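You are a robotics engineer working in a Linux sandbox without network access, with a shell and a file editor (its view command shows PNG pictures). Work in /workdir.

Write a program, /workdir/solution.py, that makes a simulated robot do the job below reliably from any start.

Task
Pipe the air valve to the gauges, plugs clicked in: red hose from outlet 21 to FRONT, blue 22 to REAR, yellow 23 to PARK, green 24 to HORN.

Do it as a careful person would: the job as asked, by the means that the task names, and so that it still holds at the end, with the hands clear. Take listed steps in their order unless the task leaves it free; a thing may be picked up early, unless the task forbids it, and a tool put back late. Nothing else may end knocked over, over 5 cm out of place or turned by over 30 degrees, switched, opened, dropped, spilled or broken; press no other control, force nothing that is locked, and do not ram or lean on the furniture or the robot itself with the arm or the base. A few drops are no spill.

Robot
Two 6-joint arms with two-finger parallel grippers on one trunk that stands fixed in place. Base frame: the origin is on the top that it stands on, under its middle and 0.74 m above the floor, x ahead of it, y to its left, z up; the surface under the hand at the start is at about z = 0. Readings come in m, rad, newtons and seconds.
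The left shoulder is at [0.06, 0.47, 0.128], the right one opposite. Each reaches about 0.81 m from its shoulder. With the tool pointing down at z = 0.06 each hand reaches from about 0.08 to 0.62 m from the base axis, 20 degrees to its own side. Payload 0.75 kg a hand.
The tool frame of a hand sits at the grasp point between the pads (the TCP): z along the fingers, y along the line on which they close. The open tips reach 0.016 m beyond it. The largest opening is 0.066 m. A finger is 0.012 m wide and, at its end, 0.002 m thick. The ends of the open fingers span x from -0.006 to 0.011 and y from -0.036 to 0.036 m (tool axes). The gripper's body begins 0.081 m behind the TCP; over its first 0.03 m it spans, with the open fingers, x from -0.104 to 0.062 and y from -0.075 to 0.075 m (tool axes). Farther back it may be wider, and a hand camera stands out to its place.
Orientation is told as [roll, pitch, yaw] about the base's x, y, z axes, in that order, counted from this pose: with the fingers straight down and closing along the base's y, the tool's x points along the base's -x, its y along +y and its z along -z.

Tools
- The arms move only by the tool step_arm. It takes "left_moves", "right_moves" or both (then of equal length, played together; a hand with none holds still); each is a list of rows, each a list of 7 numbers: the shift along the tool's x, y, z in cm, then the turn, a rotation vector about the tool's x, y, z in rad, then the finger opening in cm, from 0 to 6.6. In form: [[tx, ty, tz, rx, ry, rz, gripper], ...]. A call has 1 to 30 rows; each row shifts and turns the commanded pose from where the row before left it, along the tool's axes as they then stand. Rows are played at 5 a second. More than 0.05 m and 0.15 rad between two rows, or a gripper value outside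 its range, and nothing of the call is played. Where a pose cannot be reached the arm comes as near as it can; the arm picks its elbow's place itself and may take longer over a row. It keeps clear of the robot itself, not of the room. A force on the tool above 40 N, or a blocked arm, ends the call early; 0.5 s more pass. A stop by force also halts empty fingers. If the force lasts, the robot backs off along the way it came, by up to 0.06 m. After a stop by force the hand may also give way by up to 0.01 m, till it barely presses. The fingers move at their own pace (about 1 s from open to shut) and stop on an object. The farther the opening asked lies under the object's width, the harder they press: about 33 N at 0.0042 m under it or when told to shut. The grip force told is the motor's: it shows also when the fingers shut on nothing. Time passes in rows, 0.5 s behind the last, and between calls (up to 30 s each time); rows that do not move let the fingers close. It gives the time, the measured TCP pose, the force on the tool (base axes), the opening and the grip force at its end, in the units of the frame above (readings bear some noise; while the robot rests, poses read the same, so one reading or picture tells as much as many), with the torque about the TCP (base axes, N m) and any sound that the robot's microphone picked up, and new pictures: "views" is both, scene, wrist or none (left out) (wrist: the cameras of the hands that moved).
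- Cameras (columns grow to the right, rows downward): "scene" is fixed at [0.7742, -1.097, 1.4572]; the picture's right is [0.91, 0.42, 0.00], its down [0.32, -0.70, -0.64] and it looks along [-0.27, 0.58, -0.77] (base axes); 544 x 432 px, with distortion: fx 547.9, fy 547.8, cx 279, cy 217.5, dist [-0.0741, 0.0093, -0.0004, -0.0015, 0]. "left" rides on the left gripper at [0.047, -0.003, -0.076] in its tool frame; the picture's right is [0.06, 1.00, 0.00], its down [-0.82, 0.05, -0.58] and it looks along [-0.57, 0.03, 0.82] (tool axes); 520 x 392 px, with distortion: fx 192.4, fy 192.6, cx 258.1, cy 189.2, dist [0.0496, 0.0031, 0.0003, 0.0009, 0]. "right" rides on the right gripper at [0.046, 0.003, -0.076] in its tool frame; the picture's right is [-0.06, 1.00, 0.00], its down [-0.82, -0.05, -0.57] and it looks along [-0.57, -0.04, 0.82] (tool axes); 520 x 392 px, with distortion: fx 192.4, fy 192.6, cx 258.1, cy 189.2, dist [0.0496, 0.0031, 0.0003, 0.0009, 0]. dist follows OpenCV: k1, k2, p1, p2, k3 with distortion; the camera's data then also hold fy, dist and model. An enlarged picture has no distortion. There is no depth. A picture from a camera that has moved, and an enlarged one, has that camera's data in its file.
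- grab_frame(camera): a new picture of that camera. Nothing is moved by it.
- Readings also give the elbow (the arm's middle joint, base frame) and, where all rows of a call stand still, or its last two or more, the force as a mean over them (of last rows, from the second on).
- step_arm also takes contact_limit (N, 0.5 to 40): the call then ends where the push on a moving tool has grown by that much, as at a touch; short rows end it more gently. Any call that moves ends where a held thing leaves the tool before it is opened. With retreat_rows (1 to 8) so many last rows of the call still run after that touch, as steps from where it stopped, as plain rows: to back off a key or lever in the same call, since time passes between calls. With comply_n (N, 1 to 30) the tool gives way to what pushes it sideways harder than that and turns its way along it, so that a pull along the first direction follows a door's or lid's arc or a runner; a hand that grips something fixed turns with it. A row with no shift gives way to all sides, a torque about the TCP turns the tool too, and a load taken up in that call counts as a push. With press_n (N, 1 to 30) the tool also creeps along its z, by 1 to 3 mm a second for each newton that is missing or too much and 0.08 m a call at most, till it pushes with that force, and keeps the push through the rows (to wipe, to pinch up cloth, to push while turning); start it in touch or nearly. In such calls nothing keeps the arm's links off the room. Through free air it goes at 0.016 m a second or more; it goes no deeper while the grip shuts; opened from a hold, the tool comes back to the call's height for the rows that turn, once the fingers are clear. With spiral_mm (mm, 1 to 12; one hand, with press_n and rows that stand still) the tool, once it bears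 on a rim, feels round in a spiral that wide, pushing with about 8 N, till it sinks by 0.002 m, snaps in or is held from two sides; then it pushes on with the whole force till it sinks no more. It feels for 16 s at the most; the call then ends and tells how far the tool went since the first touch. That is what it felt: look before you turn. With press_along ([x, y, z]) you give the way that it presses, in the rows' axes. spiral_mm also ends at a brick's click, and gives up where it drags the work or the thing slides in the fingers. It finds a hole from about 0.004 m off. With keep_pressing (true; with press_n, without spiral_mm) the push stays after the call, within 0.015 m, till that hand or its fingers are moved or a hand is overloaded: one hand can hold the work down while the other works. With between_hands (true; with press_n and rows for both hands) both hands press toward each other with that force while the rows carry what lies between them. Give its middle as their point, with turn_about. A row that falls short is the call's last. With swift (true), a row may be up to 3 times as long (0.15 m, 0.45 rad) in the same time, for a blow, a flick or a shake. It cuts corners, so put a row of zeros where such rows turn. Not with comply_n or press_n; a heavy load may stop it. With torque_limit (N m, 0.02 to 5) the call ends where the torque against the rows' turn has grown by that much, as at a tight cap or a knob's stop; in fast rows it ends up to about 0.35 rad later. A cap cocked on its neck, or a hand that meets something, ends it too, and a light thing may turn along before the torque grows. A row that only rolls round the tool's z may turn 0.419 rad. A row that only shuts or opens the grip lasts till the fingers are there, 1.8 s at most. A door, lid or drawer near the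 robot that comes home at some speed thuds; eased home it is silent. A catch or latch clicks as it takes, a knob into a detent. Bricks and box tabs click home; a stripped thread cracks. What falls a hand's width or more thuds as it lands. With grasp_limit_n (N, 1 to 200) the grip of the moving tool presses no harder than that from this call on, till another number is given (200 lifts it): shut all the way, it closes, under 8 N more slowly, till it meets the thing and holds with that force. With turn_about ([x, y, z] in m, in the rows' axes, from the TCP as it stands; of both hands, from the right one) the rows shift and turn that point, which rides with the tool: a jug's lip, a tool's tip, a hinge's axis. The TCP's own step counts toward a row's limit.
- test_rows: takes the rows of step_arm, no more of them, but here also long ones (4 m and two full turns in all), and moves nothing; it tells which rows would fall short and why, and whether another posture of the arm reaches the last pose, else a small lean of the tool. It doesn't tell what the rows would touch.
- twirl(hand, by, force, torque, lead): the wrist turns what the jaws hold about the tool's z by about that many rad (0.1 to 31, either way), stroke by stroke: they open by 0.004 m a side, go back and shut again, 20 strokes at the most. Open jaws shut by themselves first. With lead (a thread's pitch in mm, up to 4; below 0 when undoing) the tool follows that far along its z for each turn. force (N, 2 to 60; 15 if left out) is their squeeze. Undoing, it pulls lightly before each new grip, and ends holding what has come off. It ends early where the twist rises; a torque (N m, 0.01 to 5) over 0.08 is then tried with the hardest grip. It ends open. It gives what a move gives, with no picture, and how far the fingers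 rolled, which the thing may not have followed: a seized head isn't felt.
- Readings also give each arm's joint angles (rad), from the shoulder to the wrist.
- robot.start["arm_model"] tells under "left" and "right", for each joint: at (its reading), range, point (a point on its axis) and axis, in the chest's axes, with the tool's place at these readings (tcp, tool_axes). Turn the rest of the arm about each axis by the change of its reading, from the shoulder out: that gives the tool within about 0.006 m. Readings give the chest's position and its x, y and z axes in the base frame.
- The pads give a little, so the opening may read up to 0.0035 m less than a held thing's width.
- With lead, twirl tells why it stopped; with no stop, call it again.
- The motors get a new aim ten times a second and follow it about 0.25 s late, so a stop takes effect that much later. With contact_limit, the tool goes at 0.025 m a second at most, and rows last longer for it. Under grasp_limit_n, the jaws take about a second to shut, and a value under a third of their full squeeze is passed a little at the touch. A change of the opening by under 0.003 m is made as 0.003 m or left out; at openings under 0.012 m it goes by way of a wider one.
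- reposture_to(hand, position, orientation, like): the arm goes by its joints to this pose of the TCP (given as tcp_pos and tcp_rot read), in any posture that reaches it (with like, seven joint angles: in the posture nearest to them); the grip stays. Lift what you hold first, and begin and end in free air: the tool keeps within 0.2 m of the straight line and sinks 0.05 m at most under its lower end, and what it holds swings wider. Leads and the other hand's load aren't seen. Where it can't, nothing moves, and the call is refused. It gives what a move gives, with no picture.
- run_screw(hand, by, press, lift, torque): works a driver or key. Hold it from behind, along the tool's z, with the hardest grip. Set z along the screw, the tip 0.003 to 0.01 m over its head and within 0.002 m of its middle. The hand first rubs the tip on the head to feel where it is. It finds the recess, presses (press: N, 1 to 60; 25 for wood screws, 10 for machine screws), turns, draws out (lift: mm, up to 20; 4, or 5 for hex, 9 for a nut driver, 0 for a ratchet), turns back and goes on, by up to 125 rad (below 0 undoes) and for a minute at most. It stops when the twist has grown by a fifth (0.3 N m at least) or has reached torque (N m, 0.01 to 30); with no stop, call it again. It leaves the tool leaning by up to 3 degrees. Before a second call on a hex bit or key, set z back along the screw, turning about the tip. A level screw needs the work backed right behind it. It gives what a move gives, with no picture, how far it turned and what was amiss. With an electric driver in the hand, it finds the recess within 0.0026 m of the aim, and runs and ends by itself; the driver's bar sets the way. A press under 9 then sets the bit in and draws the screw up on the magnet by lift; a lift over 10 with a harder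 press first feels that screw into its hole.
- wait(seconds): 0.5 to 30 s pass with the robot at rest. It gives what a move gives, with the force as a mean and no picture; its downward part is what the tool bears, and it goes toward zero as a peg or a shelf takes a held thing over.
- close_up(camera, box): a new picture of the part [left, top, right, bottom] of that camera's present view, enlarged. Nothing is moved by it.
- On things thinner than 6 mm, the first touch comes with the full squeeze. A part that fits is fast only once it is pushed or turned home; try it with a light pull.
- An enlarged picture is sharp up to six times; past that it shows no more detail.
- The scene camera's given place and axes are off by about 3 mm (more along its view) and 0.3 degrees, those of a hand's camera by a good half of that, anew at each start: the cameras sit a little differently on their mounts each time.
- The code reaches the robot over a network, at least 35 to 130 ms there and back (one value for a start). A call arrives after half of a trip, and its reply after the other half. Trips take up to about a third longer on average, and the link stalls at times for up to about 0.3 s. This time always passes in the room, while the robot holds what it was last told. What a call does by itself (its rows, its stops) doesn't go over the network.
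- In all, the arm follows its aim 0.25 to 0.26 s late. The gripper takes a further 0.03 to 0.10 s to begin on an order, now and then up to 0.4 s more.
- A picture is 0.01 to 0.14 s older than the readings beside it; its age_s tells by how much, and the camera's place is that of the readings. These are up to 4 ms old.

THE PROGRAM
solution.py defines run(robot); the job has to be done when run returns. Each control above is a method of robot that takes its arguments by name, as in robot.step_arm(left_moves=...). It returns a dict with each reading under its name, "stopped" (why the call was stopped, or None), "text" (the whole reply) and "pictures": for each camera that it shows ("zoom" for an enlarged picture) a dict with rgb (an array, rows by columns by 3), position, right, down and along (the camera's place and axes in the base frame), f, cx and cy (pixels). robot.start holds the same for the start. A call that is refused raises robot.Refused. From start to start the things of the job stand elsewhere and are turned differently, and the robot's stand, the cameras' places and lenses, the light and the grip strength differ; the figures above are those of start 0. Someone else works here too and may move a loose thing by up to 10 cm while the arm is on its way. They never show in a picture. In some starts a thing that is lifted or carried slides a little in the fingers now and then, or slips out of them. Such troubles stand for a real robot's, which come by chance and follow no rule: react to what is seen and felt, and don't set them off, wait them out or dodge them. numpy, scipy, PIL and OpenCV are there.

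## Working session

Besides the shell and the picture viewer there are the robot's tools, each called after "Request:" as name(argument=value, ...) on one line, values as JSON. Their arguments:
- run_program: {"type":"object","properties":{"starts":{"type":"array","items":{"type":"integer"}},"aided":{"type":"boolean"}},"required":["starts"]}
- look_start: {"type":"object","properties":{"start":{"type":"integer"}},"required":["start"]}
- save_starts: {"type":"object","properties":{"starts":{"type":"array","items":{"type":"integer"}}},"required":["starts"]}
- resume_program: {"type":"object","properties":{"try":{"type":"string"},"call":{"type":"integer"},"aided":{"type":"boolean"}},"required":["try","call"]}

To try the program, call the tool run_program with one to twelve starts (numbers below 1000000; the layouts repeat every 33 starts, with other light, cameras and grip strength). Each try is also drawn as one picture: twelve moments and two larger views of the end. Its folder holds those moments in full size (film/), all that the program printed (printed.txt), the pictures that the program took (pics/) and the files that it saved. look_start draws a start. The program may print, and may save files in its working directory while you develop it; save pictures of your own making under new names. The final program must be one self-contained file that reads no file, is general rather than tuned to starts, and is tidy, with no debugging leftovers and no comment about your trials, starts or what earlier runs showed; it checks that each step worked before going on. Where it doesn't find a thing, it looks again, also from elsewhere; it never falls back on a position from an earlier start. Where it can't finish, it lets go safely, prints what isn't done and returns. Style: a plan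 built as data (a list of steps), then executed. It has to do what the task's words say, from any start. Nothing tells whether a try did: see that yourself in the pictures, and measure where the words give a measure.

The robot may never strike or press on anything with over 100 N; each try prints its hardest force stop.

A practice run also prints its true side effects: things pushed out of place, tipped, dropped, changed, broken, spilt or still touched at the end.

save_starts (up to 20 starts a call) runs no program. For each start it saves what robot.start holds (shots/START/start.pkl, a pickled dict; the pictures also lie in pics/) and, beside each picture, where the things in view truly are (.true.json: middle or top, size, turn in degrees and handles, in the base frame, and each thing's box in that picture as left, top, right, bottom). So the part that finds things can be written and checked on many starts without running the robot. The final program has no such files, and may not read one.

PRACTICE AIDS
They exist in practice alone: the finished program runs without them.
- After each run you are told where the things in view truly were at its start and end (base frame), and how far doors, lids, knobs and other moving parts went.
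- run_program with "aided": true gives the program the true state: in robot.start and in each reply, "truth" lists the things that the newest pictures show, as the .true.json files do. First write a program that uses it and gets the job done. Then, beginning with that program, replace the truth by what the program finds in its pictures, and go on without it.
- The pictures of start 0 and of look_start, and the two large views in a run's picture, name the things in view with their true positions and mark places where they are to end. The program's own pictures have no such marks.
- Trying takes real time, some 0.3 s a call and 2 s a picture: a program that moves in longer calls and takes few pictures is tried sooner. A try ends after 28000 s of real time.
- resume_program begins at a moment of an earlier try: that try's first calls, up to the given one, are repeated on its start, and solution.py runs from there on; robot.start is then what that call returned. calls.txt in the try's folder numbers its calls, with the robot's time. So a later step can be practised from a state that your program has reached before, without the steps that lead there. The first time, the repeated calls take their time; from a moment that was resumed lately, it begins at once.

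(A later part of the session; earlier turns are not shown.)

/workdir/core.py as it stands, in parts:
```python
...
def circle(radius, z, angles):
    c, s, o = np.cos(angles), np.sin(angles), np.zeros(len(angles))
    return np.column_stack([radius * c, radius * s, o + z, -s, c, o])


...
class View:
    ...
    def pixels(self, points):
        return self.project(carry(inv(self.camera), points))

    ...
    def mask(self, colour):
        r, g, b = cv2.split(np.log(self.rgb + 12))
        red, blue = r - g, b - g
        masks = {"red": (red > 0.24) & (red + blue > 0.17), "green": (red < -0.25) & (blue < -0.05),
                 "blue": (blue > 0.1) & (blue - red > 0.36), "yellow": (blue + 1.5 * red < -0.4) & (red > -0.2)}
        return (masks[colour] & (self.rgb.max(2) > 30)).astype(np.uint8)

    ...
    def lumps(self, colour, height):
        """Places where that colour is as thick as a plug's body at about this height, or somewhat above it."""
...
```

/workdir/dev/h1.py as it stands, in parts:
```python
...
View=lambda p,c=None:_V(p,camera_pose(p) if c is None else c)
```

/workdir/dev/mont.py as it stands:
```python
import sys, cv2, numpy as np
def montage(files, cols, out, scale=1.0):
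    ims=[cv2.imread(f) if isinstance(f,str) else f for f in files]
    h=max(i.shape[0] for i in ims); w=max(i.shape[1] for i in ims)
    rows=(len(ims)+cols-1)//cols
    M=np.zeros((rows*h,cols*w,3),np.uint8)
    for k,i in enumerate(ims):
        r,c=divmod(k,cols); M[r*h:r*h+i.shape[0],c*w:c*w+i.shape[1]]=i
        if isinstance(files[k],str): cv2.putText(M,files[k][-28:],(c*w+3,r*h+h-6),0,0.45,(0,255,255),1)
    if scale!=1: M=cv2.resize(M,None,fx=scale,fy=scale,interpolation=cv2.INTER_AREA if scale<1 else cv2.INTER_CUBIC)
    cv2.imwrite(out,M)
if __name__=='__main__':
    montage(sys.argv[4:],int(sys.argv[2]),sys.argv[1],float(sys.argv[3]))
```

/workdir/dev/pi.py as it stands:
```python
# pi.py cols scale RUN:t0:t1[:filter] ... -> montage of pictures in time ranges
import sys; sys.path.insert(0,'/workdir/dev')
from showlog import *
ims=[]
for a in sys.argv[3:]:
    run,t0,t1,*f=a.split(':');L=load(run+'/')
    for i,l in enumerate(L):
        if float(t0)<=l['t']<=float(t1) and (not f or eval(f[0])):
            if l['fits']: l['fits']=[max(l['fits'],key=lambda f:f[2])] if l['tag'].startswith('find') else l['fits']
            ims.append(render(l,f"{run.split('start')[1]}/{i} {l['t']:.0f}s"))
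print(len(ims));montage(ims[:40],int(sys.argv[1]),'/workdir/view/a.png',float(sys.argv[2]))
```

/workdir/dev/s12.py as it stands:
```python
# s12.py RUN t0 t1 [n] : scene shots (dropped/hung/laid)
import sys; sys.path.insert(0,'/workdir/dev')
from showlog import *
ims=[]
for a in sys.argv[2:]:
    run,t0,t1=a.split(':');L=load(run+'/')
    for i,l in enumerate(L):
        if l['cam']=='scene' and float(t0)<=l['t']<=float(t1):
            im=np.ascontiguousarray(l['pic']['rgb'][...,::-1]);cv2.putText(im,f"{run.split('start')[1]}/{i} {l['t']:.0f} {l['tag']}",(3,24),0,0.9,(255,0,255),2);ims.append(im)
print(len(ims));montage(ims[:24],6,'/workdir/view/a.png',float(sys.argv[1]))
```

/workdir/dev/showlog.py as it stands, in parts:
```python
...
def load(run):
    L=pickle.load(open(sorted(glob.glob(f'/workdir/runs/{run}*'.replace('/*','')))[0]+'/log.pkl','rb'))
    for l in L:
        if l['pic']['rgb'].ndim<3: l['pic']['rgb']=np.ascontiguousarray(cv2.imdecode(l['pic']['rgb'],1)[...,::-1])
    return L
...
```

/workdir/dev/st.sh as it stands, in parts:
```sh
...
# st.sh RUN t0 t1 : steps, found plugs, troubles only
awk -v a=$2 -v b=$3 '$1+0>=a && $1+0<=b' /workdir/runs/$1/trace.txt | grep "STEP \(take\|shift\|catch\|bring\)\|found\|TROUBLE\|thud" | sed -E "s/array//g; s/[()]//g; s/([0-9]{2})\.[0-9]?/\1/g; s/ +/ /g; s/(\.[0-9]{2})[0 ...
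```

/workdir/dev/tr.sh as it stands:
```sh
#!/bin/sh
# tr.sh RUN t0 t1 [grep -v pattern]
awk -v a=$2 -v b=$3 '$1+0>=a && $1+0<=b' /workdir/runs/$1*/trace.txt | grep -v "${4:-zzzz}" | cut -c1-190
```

View /workdir/runs/042_start27/film.png

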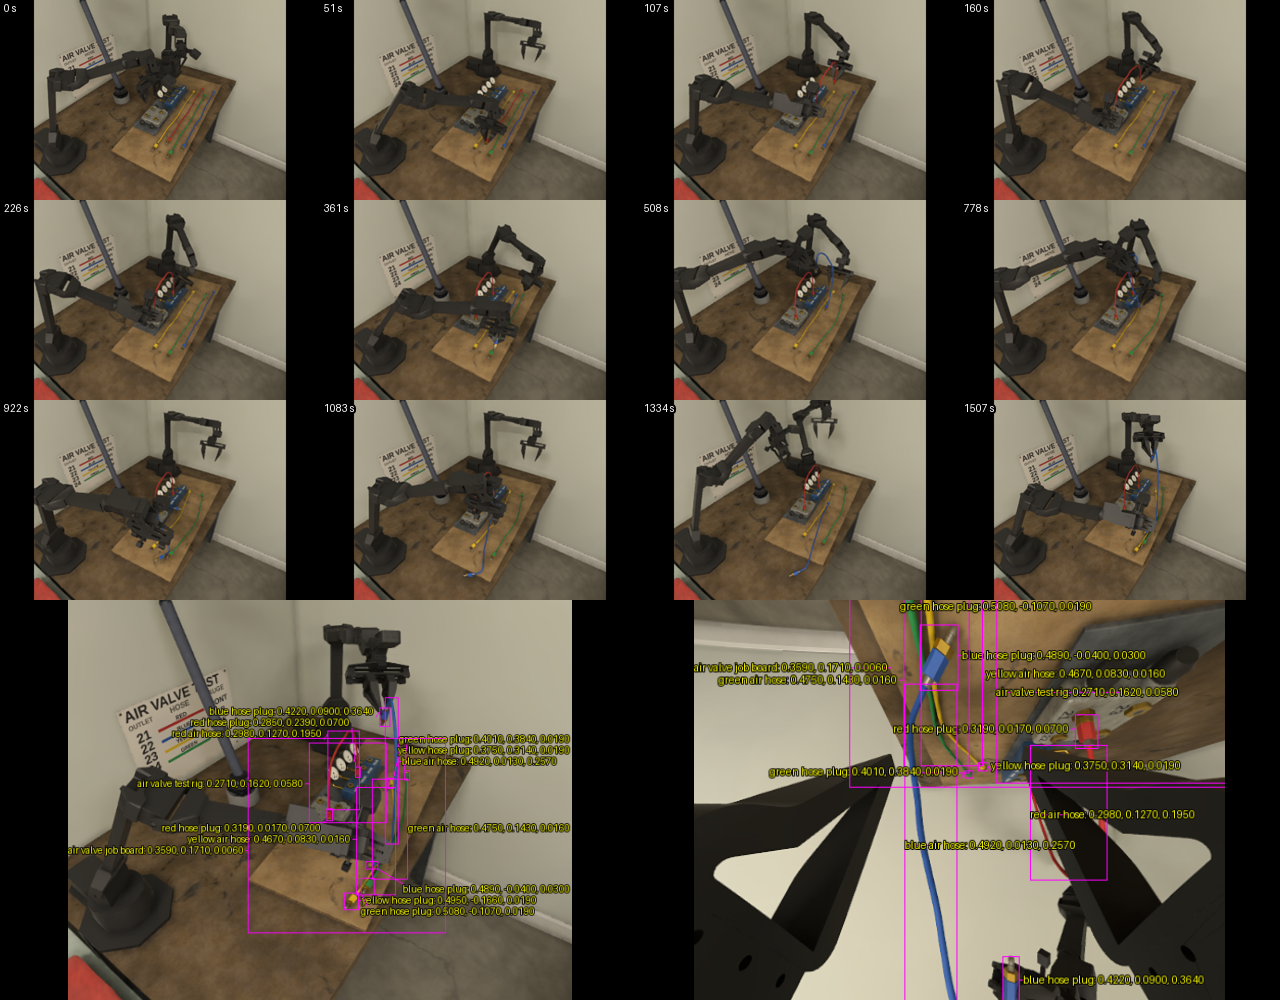

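```bash
cd /workdir && dev/tr.sh 042_start27 359 560 "moved" | grep -v "plug q 0.[0-3]" | cut -c1-150 | head -70; python dev/s12.py 0.6 042_start27:350:1100
```

```text
359 TROUBLE the plug slipped out of the left hand
359 STEP retreat  call 173
363 STEP catch right call 176
383 TRUTH hung pic 73 [array([ 129.3, -127.6,  304. ]), array([191.9, -61.3, -25. ])]
431 TRUTH hung pic 80 [array([ 143.5, -147. ,  305. ]), array([160.5, -23.1, -23. ])]
474 TRUTH hung pic 87 [array([ 119.4, -115.6,  304. ]), array([135.2,  27.6, -23. ])]
474 STEP lay_down  call 208
526 TRUTH laid pic 88 [array([ 152.7, -322.7,  -37. ]), array([101.7, 159.4, -40. ])]
526 STEP pick_up blue ['22', 'REAR'] call 216
526 STEP find blue ['22', 'REAR'] call 216
527     pic 90 plug q 0.47 d [1.5 1.7 6.9] rot [ 32.   95.3 115.3]
527     pic 90 plug q 0.47 d [-0.   0.  -0.1] rot [-0.1  0.1  0.1]
527     pic 90 plug q 0.53 d [ 0.   0.2 -0.9] rot [ 0.6 -0.7  0.1]
536     pic 92 plug q 0.83 d [-1.1  3.4 -1.9] rot [   6.9 -124.  -126.6]
536     pic 92 plug q 0.83 d [0.  0.1 0.2] rot [ 0.1 -0.1 -0. ]
536     pic 92 plug q 0.51 d [-0.   1.8  0.4] rot [ 4.3  0.2 -1.1]
542     pic 94 plug q 0.63 d [-0.4 -0.5  2. ] rot [ 96.7 -30.3 -27. ]
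542     pic 94 plug q 0.63 d [-0.  -0.2  0.3] rot [-0.6  0.4  0.3]
542     pic 94 plug q 0.44 d [-0.4 -0.8  0.3] rot [-0.8  0.5  0.3]
550   found {'22': (array([ 147. , -340.6,  -40. ]), array([-0.6, -0.7, -0.2])), 'REAR': (array([ 96.8, 186.7, -40.9]), array([0., 1., 0.]))}
550 STEP take blue REAR 0.2617993877991494 call 226
552     pic 95 plug q 0.67 d [  6.1 -12.6   6.5] rot [ 0.3  2.  -0.8]
553     pic 96 plug q 0.63 d [ 0.7 -0.6 -0.8] rot [-0.7 -0.2 -0.1]
14
```

View /workdir/view/a.png

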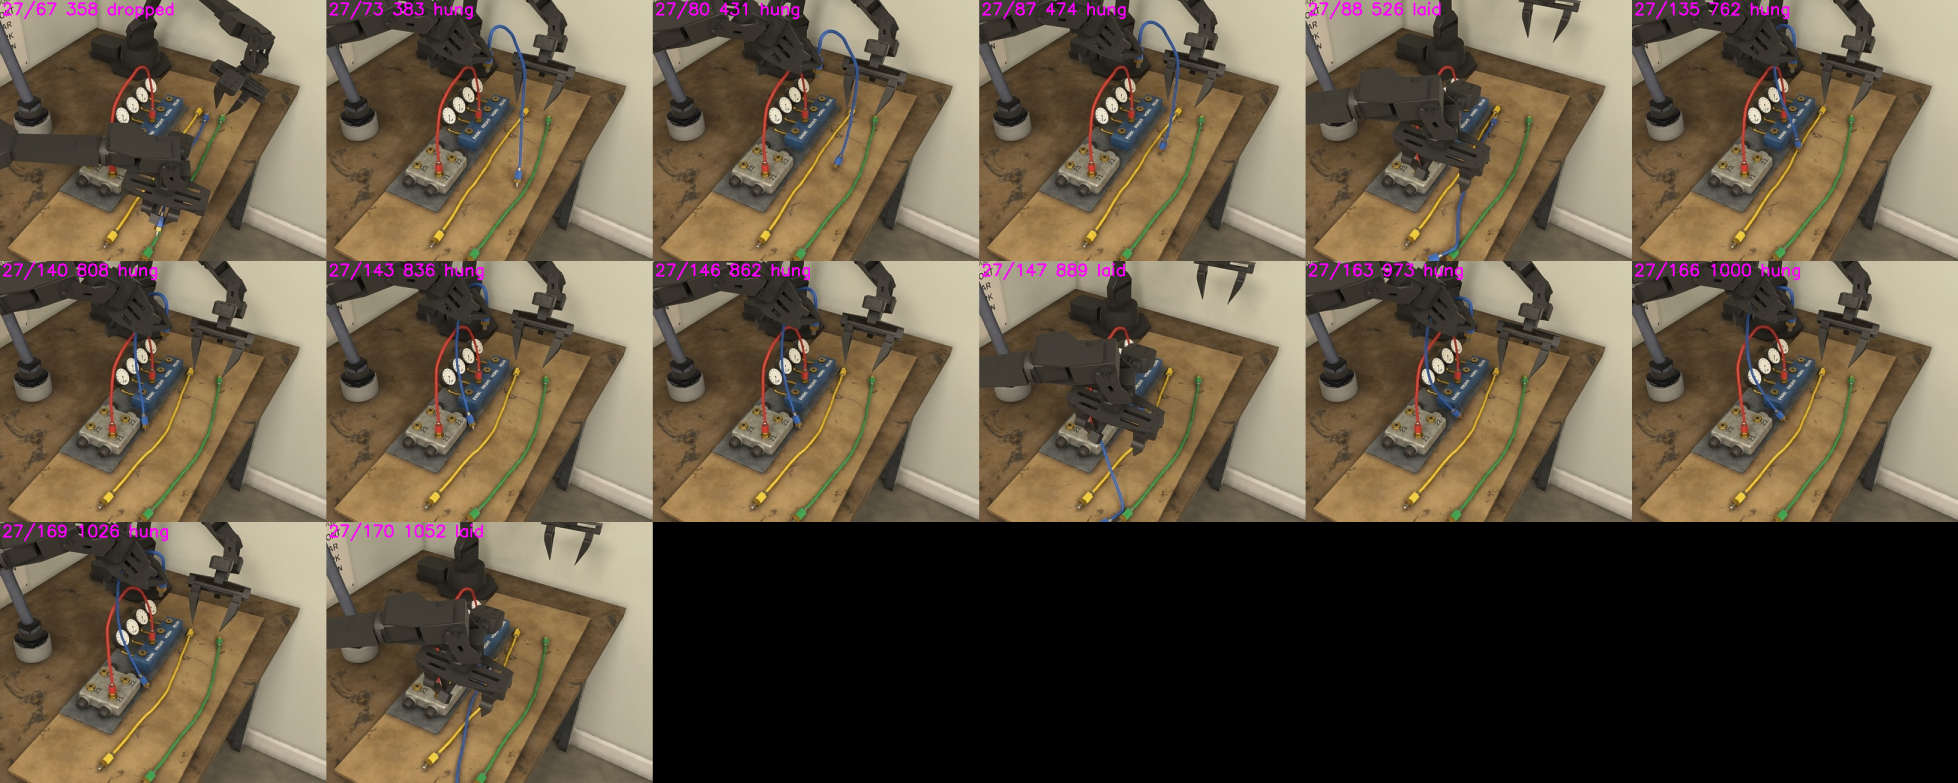

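```bash
cd /workdir && dev/tr.sh 042_start27 363 432 "zzz" | cut -c1-150 | head -50; python dev/pi.py 6 0.6 "042_start27:363:475:catch"
```

```text
363     moved left [ -0.7   1.2 -10.7]
363 STEP catch right call 176
369     moved right [-3.  -6.5 -0.4]
369     moved left [-0.1 -1.5 -0.1]
383     moved left [-2.1 -0.2  7.2]
383     pic 69 plug q 0.30 d [-14.9 -16.1 -27.5] rot [ 38.2 -54.1 -61.1]
383     pic 69 plug q 0.33 d [ -7.6 -13.7 -16. ] rot [-0.  -0.8  0.2]
383     pic 69 plug q 0.25 d [ -9.  -14.5 -17.2] rot [ 27.7   0.3 -14.2]
383     pic 70 plug q 0.25 d [-14.9 -11.9  -1.3] rot [ 77.5  28.5 -20.7]
383     pic 70 plug q 0.36 d [ 0.5 -1.   7.6] rot [-3.1 19.3 -4.6]
383     pic 70 plug q 0.30 d [-1.5 -6.1 -1.6] rot [ 14.6   4.3 -10. ]
383     pic 71 plug q 0.29 d [2.3 5.1 3.8] rot [ -1.5 -65.9 -93.7]
383     pic 71 plug q 0.29 d [0.1 0.1 0.1] rot [-0.1  0.2  0.1]
383     pic 71 plug q 0.29 d [ -9.9 -17.8 -12.2] rot [ 18.4 -27.1 -16.9]
383     pic 72 plug q 0.20 d [-10.3 -18.3 -16.9] rot [30.1 40.8 -3.9]
383     pic 72 plug q 0.22 d [ 1.6 -6.5 -2.3] rot [-2.1 -9.4 22. ]
383     pic 72 plug q 0.17 d [ -6.7 -16.   -9.2] rot [  8.6   1.1 -11.9]
383 TRUTH hung pic 73 [array([ 129.3, -127.6,  304. ]), array([191.9, -61.3, -25. ])]
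417     moved right [-2.7 -3.3  0.1]
417     moved left [-3.4 -1.1 -5.8]
431     moved left [-3.8  4.3  2.3]
431     pic 75 plug q 0.17 d [-26.4 -18.3 -26. ] rot [ 46.1 -11.2 -13. ]
431     pic 75 plug q 0.18 d [-5.5 -7.  -0.1] rot [  3.6 -13.8  11.5]
431     pic 75 plug q 0.12 d [ 0.7 -0.2  8.6] rot [  9.9 -14.9  12.9]
431     pic 76 plug q 0.27 d [ -0.1 -21.  -20.2] rot [  43.4 -169.7   20.8]
431     pic 76 plug q 0.28 d [-0.9  5.6 -6.5] rot [-13.8  -4.5  -7.7]
431     pic 76 plug q 0.27 d [0.9 6.5 8.2] rot [ 1.5  3.6 15.1]
431     pic 77 plug q 0.23 d [-15.6 -18.4 -16.9] rot [61.  76.5 49.4]
431     pic 77 plug q 0.28 d [-1.  -8.7 -3.2] rot [26.3 -4.1  0.1]
431     pic 77 plug q 0.19 d [ 3.3  1.3 -0.1] rot [-19.5   1.5   0.5]
431     pic 78 plug q 0.26 d [-2.1 31.6 11.5] rot [ 55.   13.2 -15.3]
431     pic 78 plug q 0.28 d [-0.3 -0.  -6.9] rot [-8.8 -0.4  0.2]
431     pic 78 plug q 0.33 d [-0.9 39.5  8.3] rot [ 12.  -16.    7.8]
431     pic 79 plug q 0.30 d [-6.6 75.9 32.1] rot [ 23.1 172.8 -34.7]
431     pic 79 plug q 0.28 d [0.1 5.5 4.1] rot [-17.7   1.1   4.9]
431     pic 79 plug q 0.26 d [-0.  -3.1  0. ] rot [ 5.8 -1.6 -2.3]
431 TRUTH hung pic 80 [array([ 143.5, -147. ,  305. ]), array([160.5, -23.1, -23. ])]Traceback (most recent call last):
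  File "/workdir/dev/pi.py", line 8, in <module>
    if float(t0)<=l['t']<=float(t1) and (not f or eval(f[0])):
                                                  ~~~~^^^^^^
  File "<string>", line 1, in <module>
NameError: name 'catch' is not defined
```

View /workdir/view/a.png

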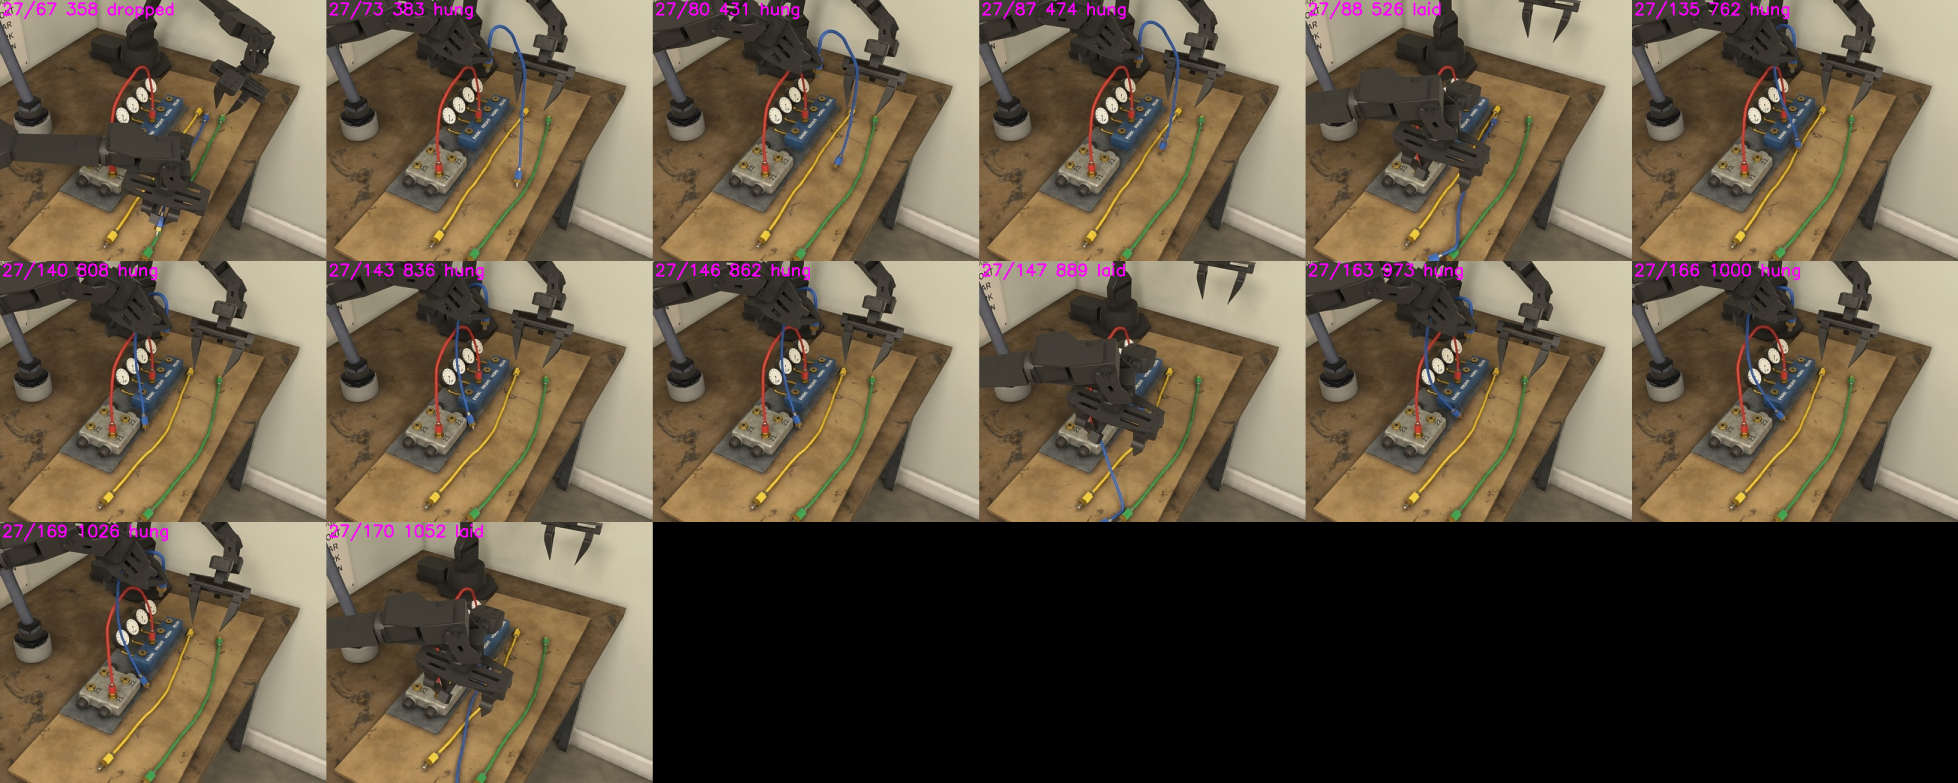

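```bash
cd /workdir && python dev/pi.py 6 0.6 "042_start27:363:475:l['cam']!='scene'"
```

```text
17
```

View /workdir/view/a.png

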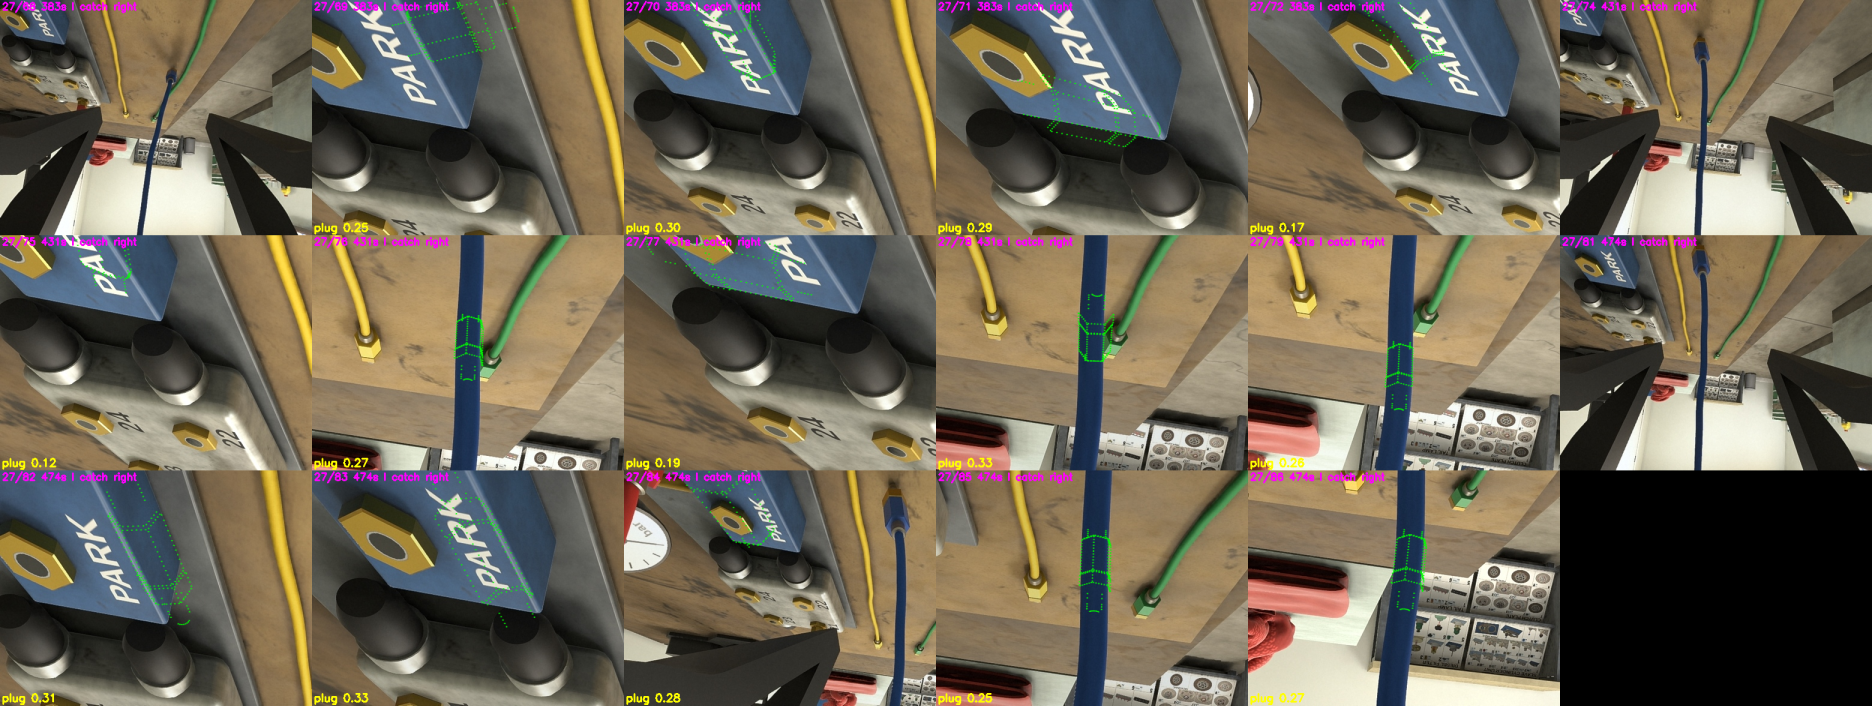

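```bash
cd /workdir/dev && cat showlog.py | head -30; cat > c16.py <<'E'
from h1 import *
from showlog import load
from mont import montage
run,colour=sys.argv[1:3];L=load(run+'/');ims=[]
for i in map(int,sys.argv[3:]):
    v=View(L[i]['pic']);m=v.mask(colour);im=np.ascontiguousarray(v.rgb[...,::-1].clip(0,255).astype(np.uint8));im2=im.copy();im2[m>0]=(255,0,255)
    pl=v.lumps(colour,0.036)
    for p in pl: cv2.circle(im2,tuple(map(int,v.pixels(p))),6,(0,255,0),2)
    print(i,v.f,v.camera[:3,3],[(p*1000).round().tolist() for p in pl]);ims+=[im,im2]
montage(ims,4,'/workdir/view/a.png',0.9)
E
python c16.py 042_start27 blue 68 74 81
```

```text
import sys,pickle,glob; sys.path.insert(0,'/workdir/dev')
from mont import *
def load(run):
    L=pickle.load(open(sorted(glob.glob(f'/workdir/runs/{run}*'.replace('/*','')))[0]+'/log.pkl','rb'))
    for l in L:
        if l['pic']['rgb'].ndim<3: l['pic']['rgb']=np.ascontiguousarray(cv2.imdecode(l['pic']['rgb'],1)[...,::-1])
    return L
def render(l,label,fit=True):
    im=np.ascontiguousarray(l['pic']['rgb'][...,::-1])
    for n,f in enumerate(l.get("fits",[])[-1:]):
        if fit:
            for p in f[3]: cv2.circle(im,tuple(int(x*16) for x in p),9,(0,255,0) if f[0]=='plug' else (255,255,0),-1,cv2.LINE_AA,4)
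        cv2.putText(im,f'{f[0]} {f[2]:.2f}',(3+110*n,385),0,0.6,(0,255,255),2)
    cv2.putText(im,f"{label} {l['cam'][0]} {l['tag']}",(3,16),0,0.55,(255,0,255),2)
    return im
if __name__=='__main__':
    # usage: showlog.py cols scale RUN:idx RUN:idx ...
    ims=[]
    for a in sys.argv[3:]:
        run,idx=a.split(':');L=load(run);idx=range(len(L)) if idx=='all' else eval(idx)
        for i in ([idx] if isinstance(idx,int) else idx):
            if i<len(L): ims.append(render(L[i],f'{run[-3:]}/{i%len(L)}'))
    montage(ims,int(sys.argv[1]),'/workdir/view/a.png',float(sys.argv[2]))
68 263.6 [0.42 0.25 0.19] [[337.0, 130.0, 36.0], [336.0, 112.0, 36.0], [306.0, 125.0, 36.0], [304.0, 94.0, 36.0], [479.0, -285.0, 71.0], [474.0, -290.0, 94.0], [489.0, -309.0, 36.0], [483.0, -220.0, 36.0]]
74 270.0 [0.43 0.24 0.18] [[339.0, 119.0, 36.0], [301.0, 97.0, 36.0], [452.0, -111.0, 36.0], [458.0, -199.0, 58.0], [458.0, -203.0, 81.0], [456.0, -209.0, 106.0], [454.0, -158.0, 36.0]]
81 264.5 [0.41 0.26 0.18] [[352.0, 191.0, 99.0], [335.0, 123.0, 36.0], [304.0, 94.0, 36.0], [428.0, -192.0, 36.0], [428.0, -167.0, 67.0], [421.0, -82.0, 36.0], [425.0, -119.0, 36.0]]
```

View /workdir/view/a.png

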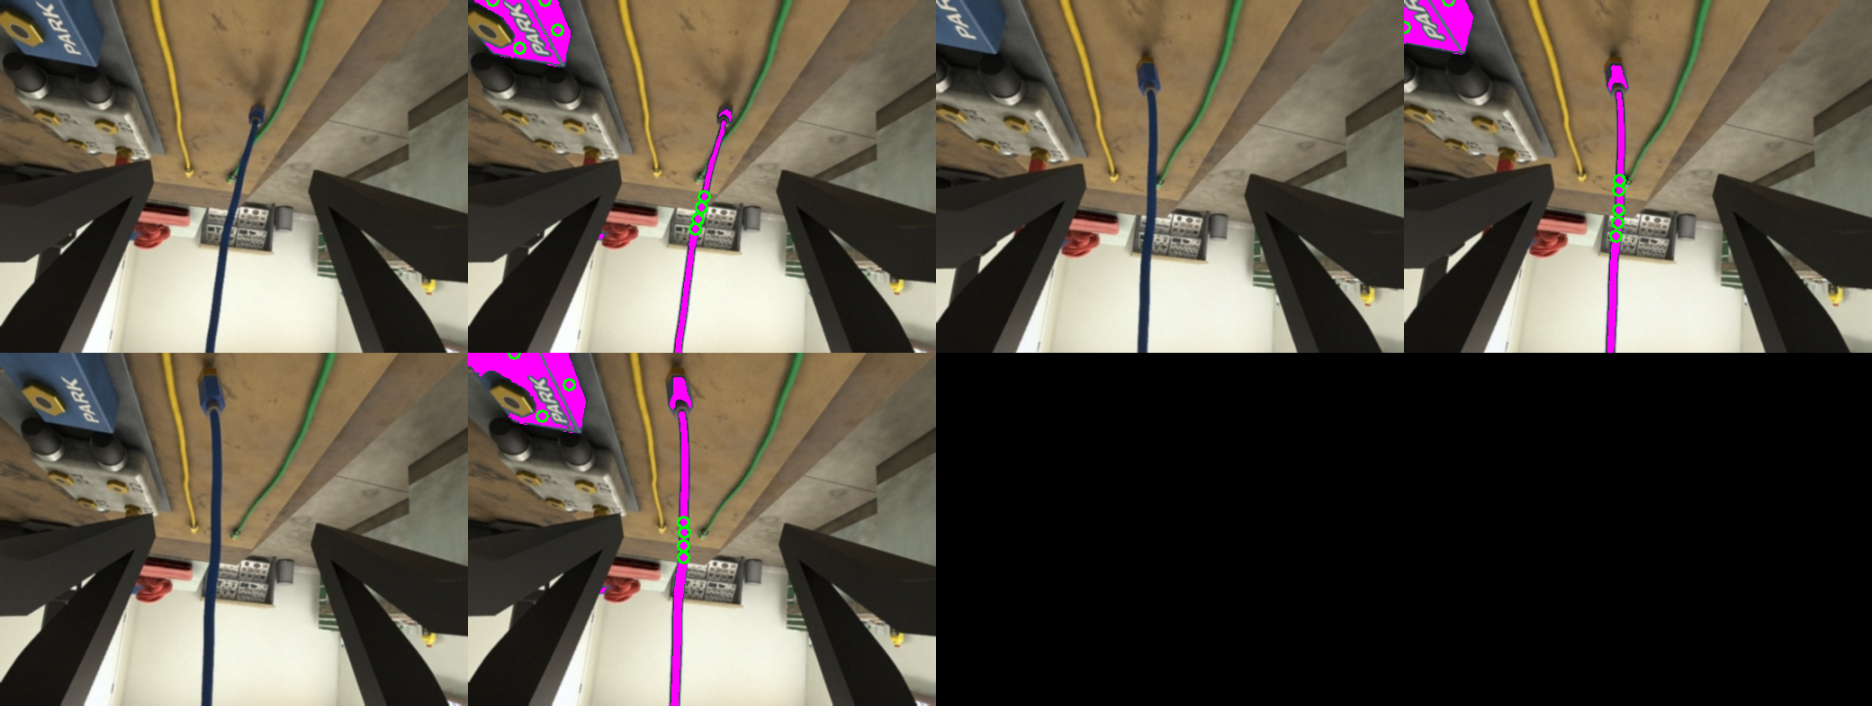

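```bash
cd /workdir && for s in 19 10 4; do echo == $s; grep "STEP \(take\|shift\|catch\|bring\|lay\)\|TROUBLE\|TRUTH" runs/042_start$s/trace.txt | sed -E "s/array//g; s/[()]//g; s/([0-9]{2})\.[0-9]?/\1/g; s/ +/ /g; s/ call [0-9]+//; s/STEP //; s/TRUTH //" | cut -c1-90 | awk '$1<1000' | tr '\n' ';'; echo; done; python dev/s12.py 0.5 042_start19:0:1510
```

```text
== 19
0 lay_down;29 take red 21;45 take red FRONT;67 bring;88 dropped pic 23 [[ 32, -161, 15 ], [ 42, 130, 71 ]];99 TROUBLE the plug slipped out of the right hand;106 catch left;124 hung pic 30 [[ 141, -167, -25 ], [130, 61, 300 ]];174 hung pic 34 [[147, -79, -22 ], [148 , 81, 301 ]];174 take red 21;206 bring;310 take blue 22;326 take blue REAR;347 dropped pic 69 [[ 217, -222 , -13 ], [215, 282, -40 ]];349 TROUBLE the plug slipped out of the left hand;353 lay_down;363 laid pic 70 [[ 222, -224, -40 ], [216, 282, -40 ]];379 take blue 22;391 take blue REAR;420 bring;544 take yellow 23 0.2617993877991494;559 shift right;586 take yellow 23;602 take yellow PARK;628 bring;635 dropped pic 121 [[ -35, -238, -36 ], [75, 52, 98 ]];636 TROUBLE the plug slipped out of the right hand;643 catch left;661 hung pic 128 [[122, -57, -23 ], [120, 62, 302 ]];713 hung pic 135 [[125, -58, -23 ], [130, 63, 303 ]];767 hung pic 142 [[127, -56, -23 ], [147 , 82, 302 ]];767 lay_down;817 laid pic 143 [[ 88, -216, -40 ], [150, 261, -40 ]];833 take yellow PARK 0.2617993877991494;845 shift left;871 take yellow PARK;884 catch left;904 hung pic 166 [[ 73 , -93, -23 ], [118, 62, 302 ]];960 hung pic 169 [[ 72, -88, -22 ], [130, 60, 298 ]];985 hung pic 174 [[ 67 , -49, -25 ], [146 , 80, 302 ]];985 lay_down;
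== 10
0 lay_down;39 take red 21 0.2617993877991494;54 shift right;78 take red 21;91 take red FRONT;114 bring;120 dropped pic 27 [[ 60, -203, -23 ], [ 80, 126, 187 ]];122 TROUBLE the plug slipped out of the right hand;126 catch left;146 hung pic 30 [[ 130, -160, -25 ], [127, -96, 310 ]];146 take red 21;175 bring;293 take blue 22 0.0;312 shift right;344 take blue 22;357 take blue REAR;380 bring;407 dropped pic 82 [[ 36, -94, 30 ], [ 35, 318, -37 ]];409 TROUBLE the plug slipped out of the left hand;417 catch right;435 hung pic 85 [[ 149, -165, 297 ], [23, 90, 14 ]];459 hung pic 92 [[ 125, -157, 301 ], [35, 82, 13 ]];517 hung pic 99 [[ 135, -155, 299 ], [39, 81 , 12 ]];517 lay_down;576 laid pic 100 [[ 144, -337, -38 ], [20, 96, 1. ]];623 take blue 22;639 catch right;659 hung pic 117 [[ 147, -162, 295 ], [-11, 72, 8. ]];684 hung pic 121 [[ 121, -153, 296 ], [-13, 64, 6. ]];717 hung pic 125 [[ 131, -153 , 296 ], [-19, 56, -12 ]];717 lay_down;752 laid pic 126 [[ 137, -344, -38 ], [ -4.8, 53, -17 ]];811 take blue 22;823 catch right;844 hung pic 145 [[ 142, -162, 296 ], [-29, 45, -7. ]];869 hung pic 149 [[ 118, -153, 298 ], [-37, 45, -14 ]];904 hung pic 152 [[ 128 , -152, 297 ], [-37, 45, -14 ]];904 lay_down;929 laid pic 153 [[ 136, -342 , -38 ], [ -4.8, 53, -17 ]];985 take blue 22;998 catch right;
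== 4
0 lay_down;30 take red 21;45 take red FRONT;64 bring;106 dropped pic 32 [[ 31, -153, 17 ], [31 , 75, 21 ]];191 take blue 22;207 take blue REAR;230 bring;237 dropped pic 47 [[-98 , -64, -40 ], [ 82, 175, 192 ]];239 TROUBLE the plug slipped out of the right hand;246 catch left;264 hung pic 54 [[100, -66, -24 ], [129, 84, 305 ]];317 hung pic 57 [[ 88, -19, -23 ], [144, 92, 303 ]];340 hung pic 60 [[ 98, -40, -25 ], [118, 81, 302 ]];340 take blue 22;368 TROUBLE a move was stopped: stopped in row 19 right hand: the arm was blocked; the com;371 lay_down;385 TROUBLE a move was stopped: stopped in row 8 right hand: the arm was blocked; the comm;390 lay_down;391 TROUBLE a move was stopped: stopped in row 4 right hand: the arm was blocked; the comm;395 lay_down;397 laid pic 65 [[ 180, -237, -37 ], [257, 222, -38 ]];412 take blue 22;428 TROUBLE the right hand missed the blue plug;433 lay_down;436 laid pic 72 [[ 189, -237, -37 ], [261, 217, -39 ]];452 take blue REAR 0.2617993877991494;468 shift left;496 take blue REAR 0.2617993877991494;512 shift left;541 take blue 22;553 TROUBLE the right hand missed the blue plug;557 lay_down;560 laid pic 95 [[ 189, -234, -37 ], [260, 222, -39 ]];577 take blue REAR 0.2617993877991494;593 shift left;622 take blue 22 0.2617993877991494;637 shift right;662 take blue 22;674 take blue REAR;697 bring;701 TROUBLE a move was stopped: stopped in row 17 right hand: the arm was blocked hand on ;707 lay_down;726 laid pic 124 [[ 192, -254, -38 ], [260, 204, -39 ]];741 take blue 22;756 TROUBLE the right hand has a poor grip on the blue plug;763 lay_down;767 laid pic 133 [[ 195, -252, -38 ], [260, 204, -39 ]];783 take blue 22;796 take blue REAR;823 bring;844 TROUBLE port 22 is not seen;853 lay_down;872 laid pic 152 [[ 196, -261 , -38 ], [261, 195, -39 ]];872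 lay_down;874 laid pic 153 [[ 196, -261 , -38 ], [261, 195, -39 ]];986 take blue REAR 0.2617993877991494;
28
```

View /workdir/view/a.png

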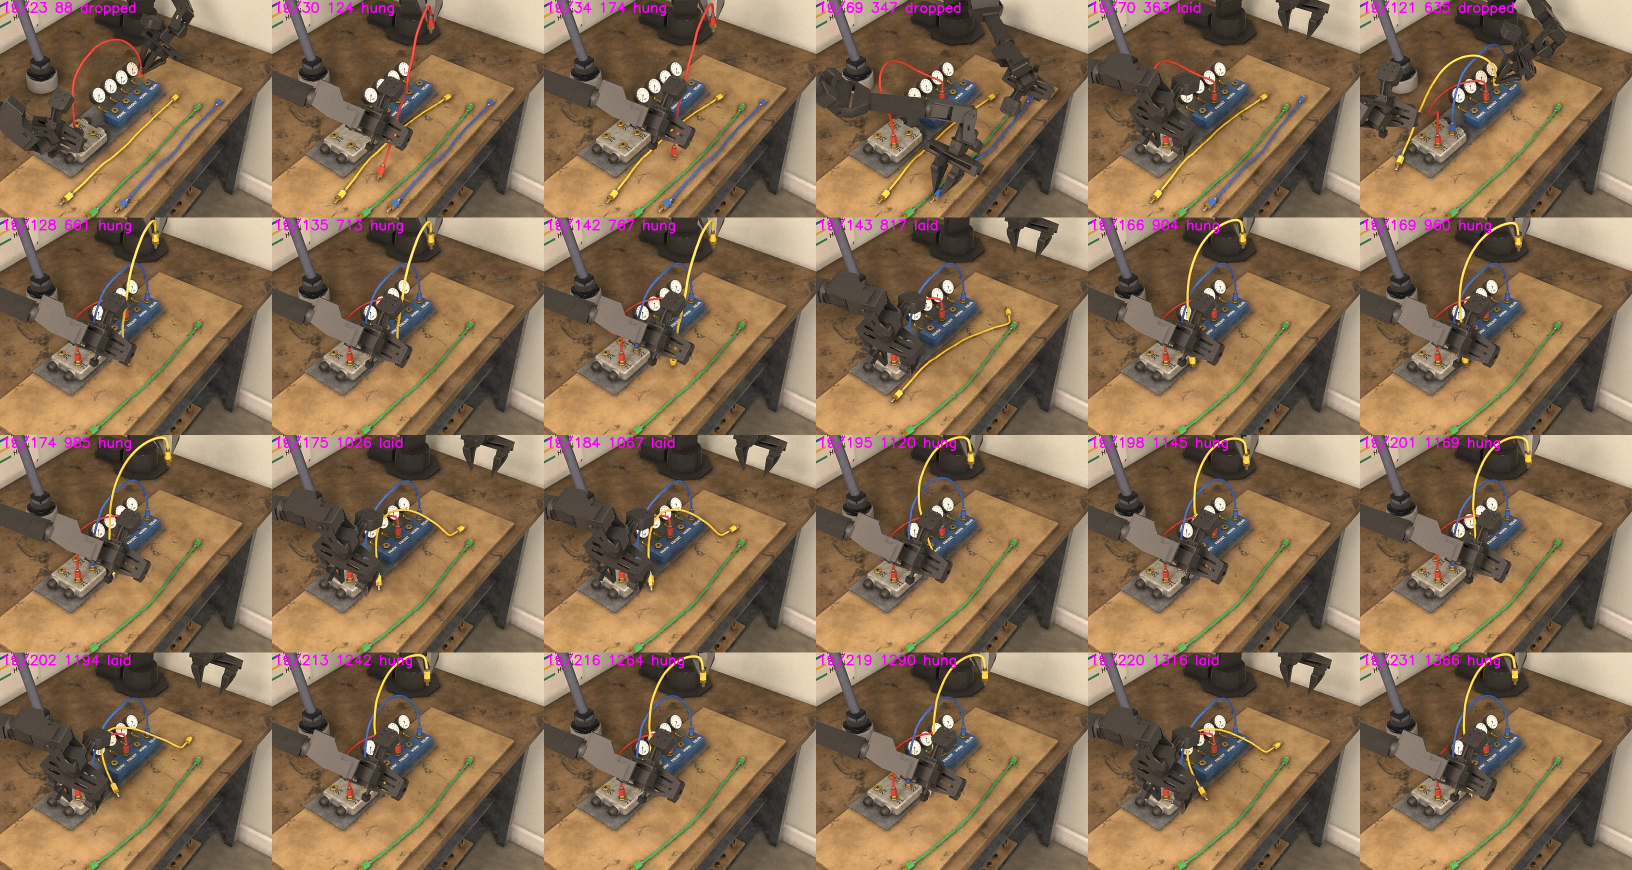

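```bash
cd /workdir && dev/tr.sh 042_start4 340 400 "plug q 0.[0-3]" | cut -c1-170; python dev/pi.py 6 0.6 "042_start4:339:400"
```

```text
340     moved right [ 0.7 -3.6  8.6]
340     pic 59 plug q 0.59 d [-7.8  9.2 -7.5] rot [156.9  62.3  49.6]
340     pic 59 plug q 0.59 d [-0.  0. -0.] rot [-0.   0.1  0.1]
340     pic 59 plug q 0.48 d [ 0.4 -0.3  0.1] rot [0.5 1.2 0.8]
340 TRUTH hung pic 60 [array([ 98.7, -40.2, -25. ]), array([118.9,  81.1, 302. ])]
340 STEP take blue 22 call 144
350     moved right [-0.5 -2.8  5.2]
350     pic 61 plug q 0.58 d [8.1 1.  3. ] rot [-1.6 -3.2  0.5]
352     moved right [ 1.1  0.1 -2. ]
352     pic 62 plug q 0.61 d [-1.5  3.3 -0.3] rot [ 0.9  0.6 -0.1]
359   settled [0.9 0.4 0.3] 0.2
362     moved right [ 2.3 -1.2 -2.5]
363     pic 63 plug q 0.62 d [-1.7 -2.6  4.1] rot [ 16.6   5.7 -21.8]
363     pic 64 plug q 0.63 d [-0.  -0.1  0.2] rot [-0.1 -0.2  0. ]
363   held [12.5  1.2 19.1] 49.9 off [ 1.5 -1.4  4.4] w 0.0141 TRUE z 0.034 tilt 32
363   gripped right z 0.0391 F [0.9 1.3 0.8]
368   !! call 155 stopped in row 19 (right hand): the arm was blocked; the commanded pose is now the measured one []
368 TROUBLE a move was stopped: stopped in row 19 (right hand): the arm was blocked; the commanded pose is now the measured one
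368 STEP retreat  call 155
371     moved right [-2.2  5.   2.4]
371     moved left [-2.5 -6.4  5.3]
371 STEP lay_down  call 156
373     moved right [ 4.3  5.6 10. ]
373     moved left [ 1.2 -4.3  4.2]
376     moved right [ 3.7  7.4 13. ]
378     moved right [-1.3  3.7 -6.6]
381     moved left [  5.2 -10.7  23. ]
383     moved left [-0.1 -1.4 -6.5]
385   !! call 164 stopped in row 8 (right hand): the arm was blocked; the commanded pose is now the measured one []
385 TROUBLE a move was stopped: stopped in row 8 (right hand): the arm was blocked; the commanded pose is now the measured one
385 STEP retreat  call 164
388     moved right [  1.1 -10.3 -26.6]
390     moved left [ 0.4 -0.3 -1. ]
390 STEP lay_down  call 168
391   !! call 169 stopped in row 4 (right hand): the arm was blocked; the commanded pose is now the measured one []
391 TROUBLE a move was stopped: stopped in row 4 (right hand): the arm was blocked; the commanded pose is now the measured one
391 STEP retreat  call 169
393   !! call 171  ['heard: pop']
393     moved right [-0.6  3.9 -8.9]
395     moved left [-0.1  0.1  0.3]
395 STEP lay_down  call 173
397     moved right [ 1.6  2.8 -0.4]
397     moved left [ 2.4 -3.1 -2.5]
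397     moved right [ 1.1  3.6 -0.4]
397     moved left [ 2.6 -3.2 -2.5]
397 TRUTH laid pic 65 [array([ 180.4, -237.5,  -37. ]), array([257.2, 222.2, -38. ])]
397 STEP pick_up blue ['22', 'REAR'] call 176
397 STEP find blue ['22', 'REAR'] call 176
398     moved right [ 1.   3.5 -0.4]
398     moved left [ 2.6 -3.1 -2.5]
398     pic 67 plug q 0.77 d [ 0.   0.9 -0.5] rot [92.  27.9  2.4]
398     pic 67 plug q 0.78 d [-0.   0.1 -0. ] rot [0.3 0.1 0. ]
398     pic 67 plug q 0.50 d [ 0.4 -0.9 -0.7] rot [-3.1 -1.3 -0.1]
10
```

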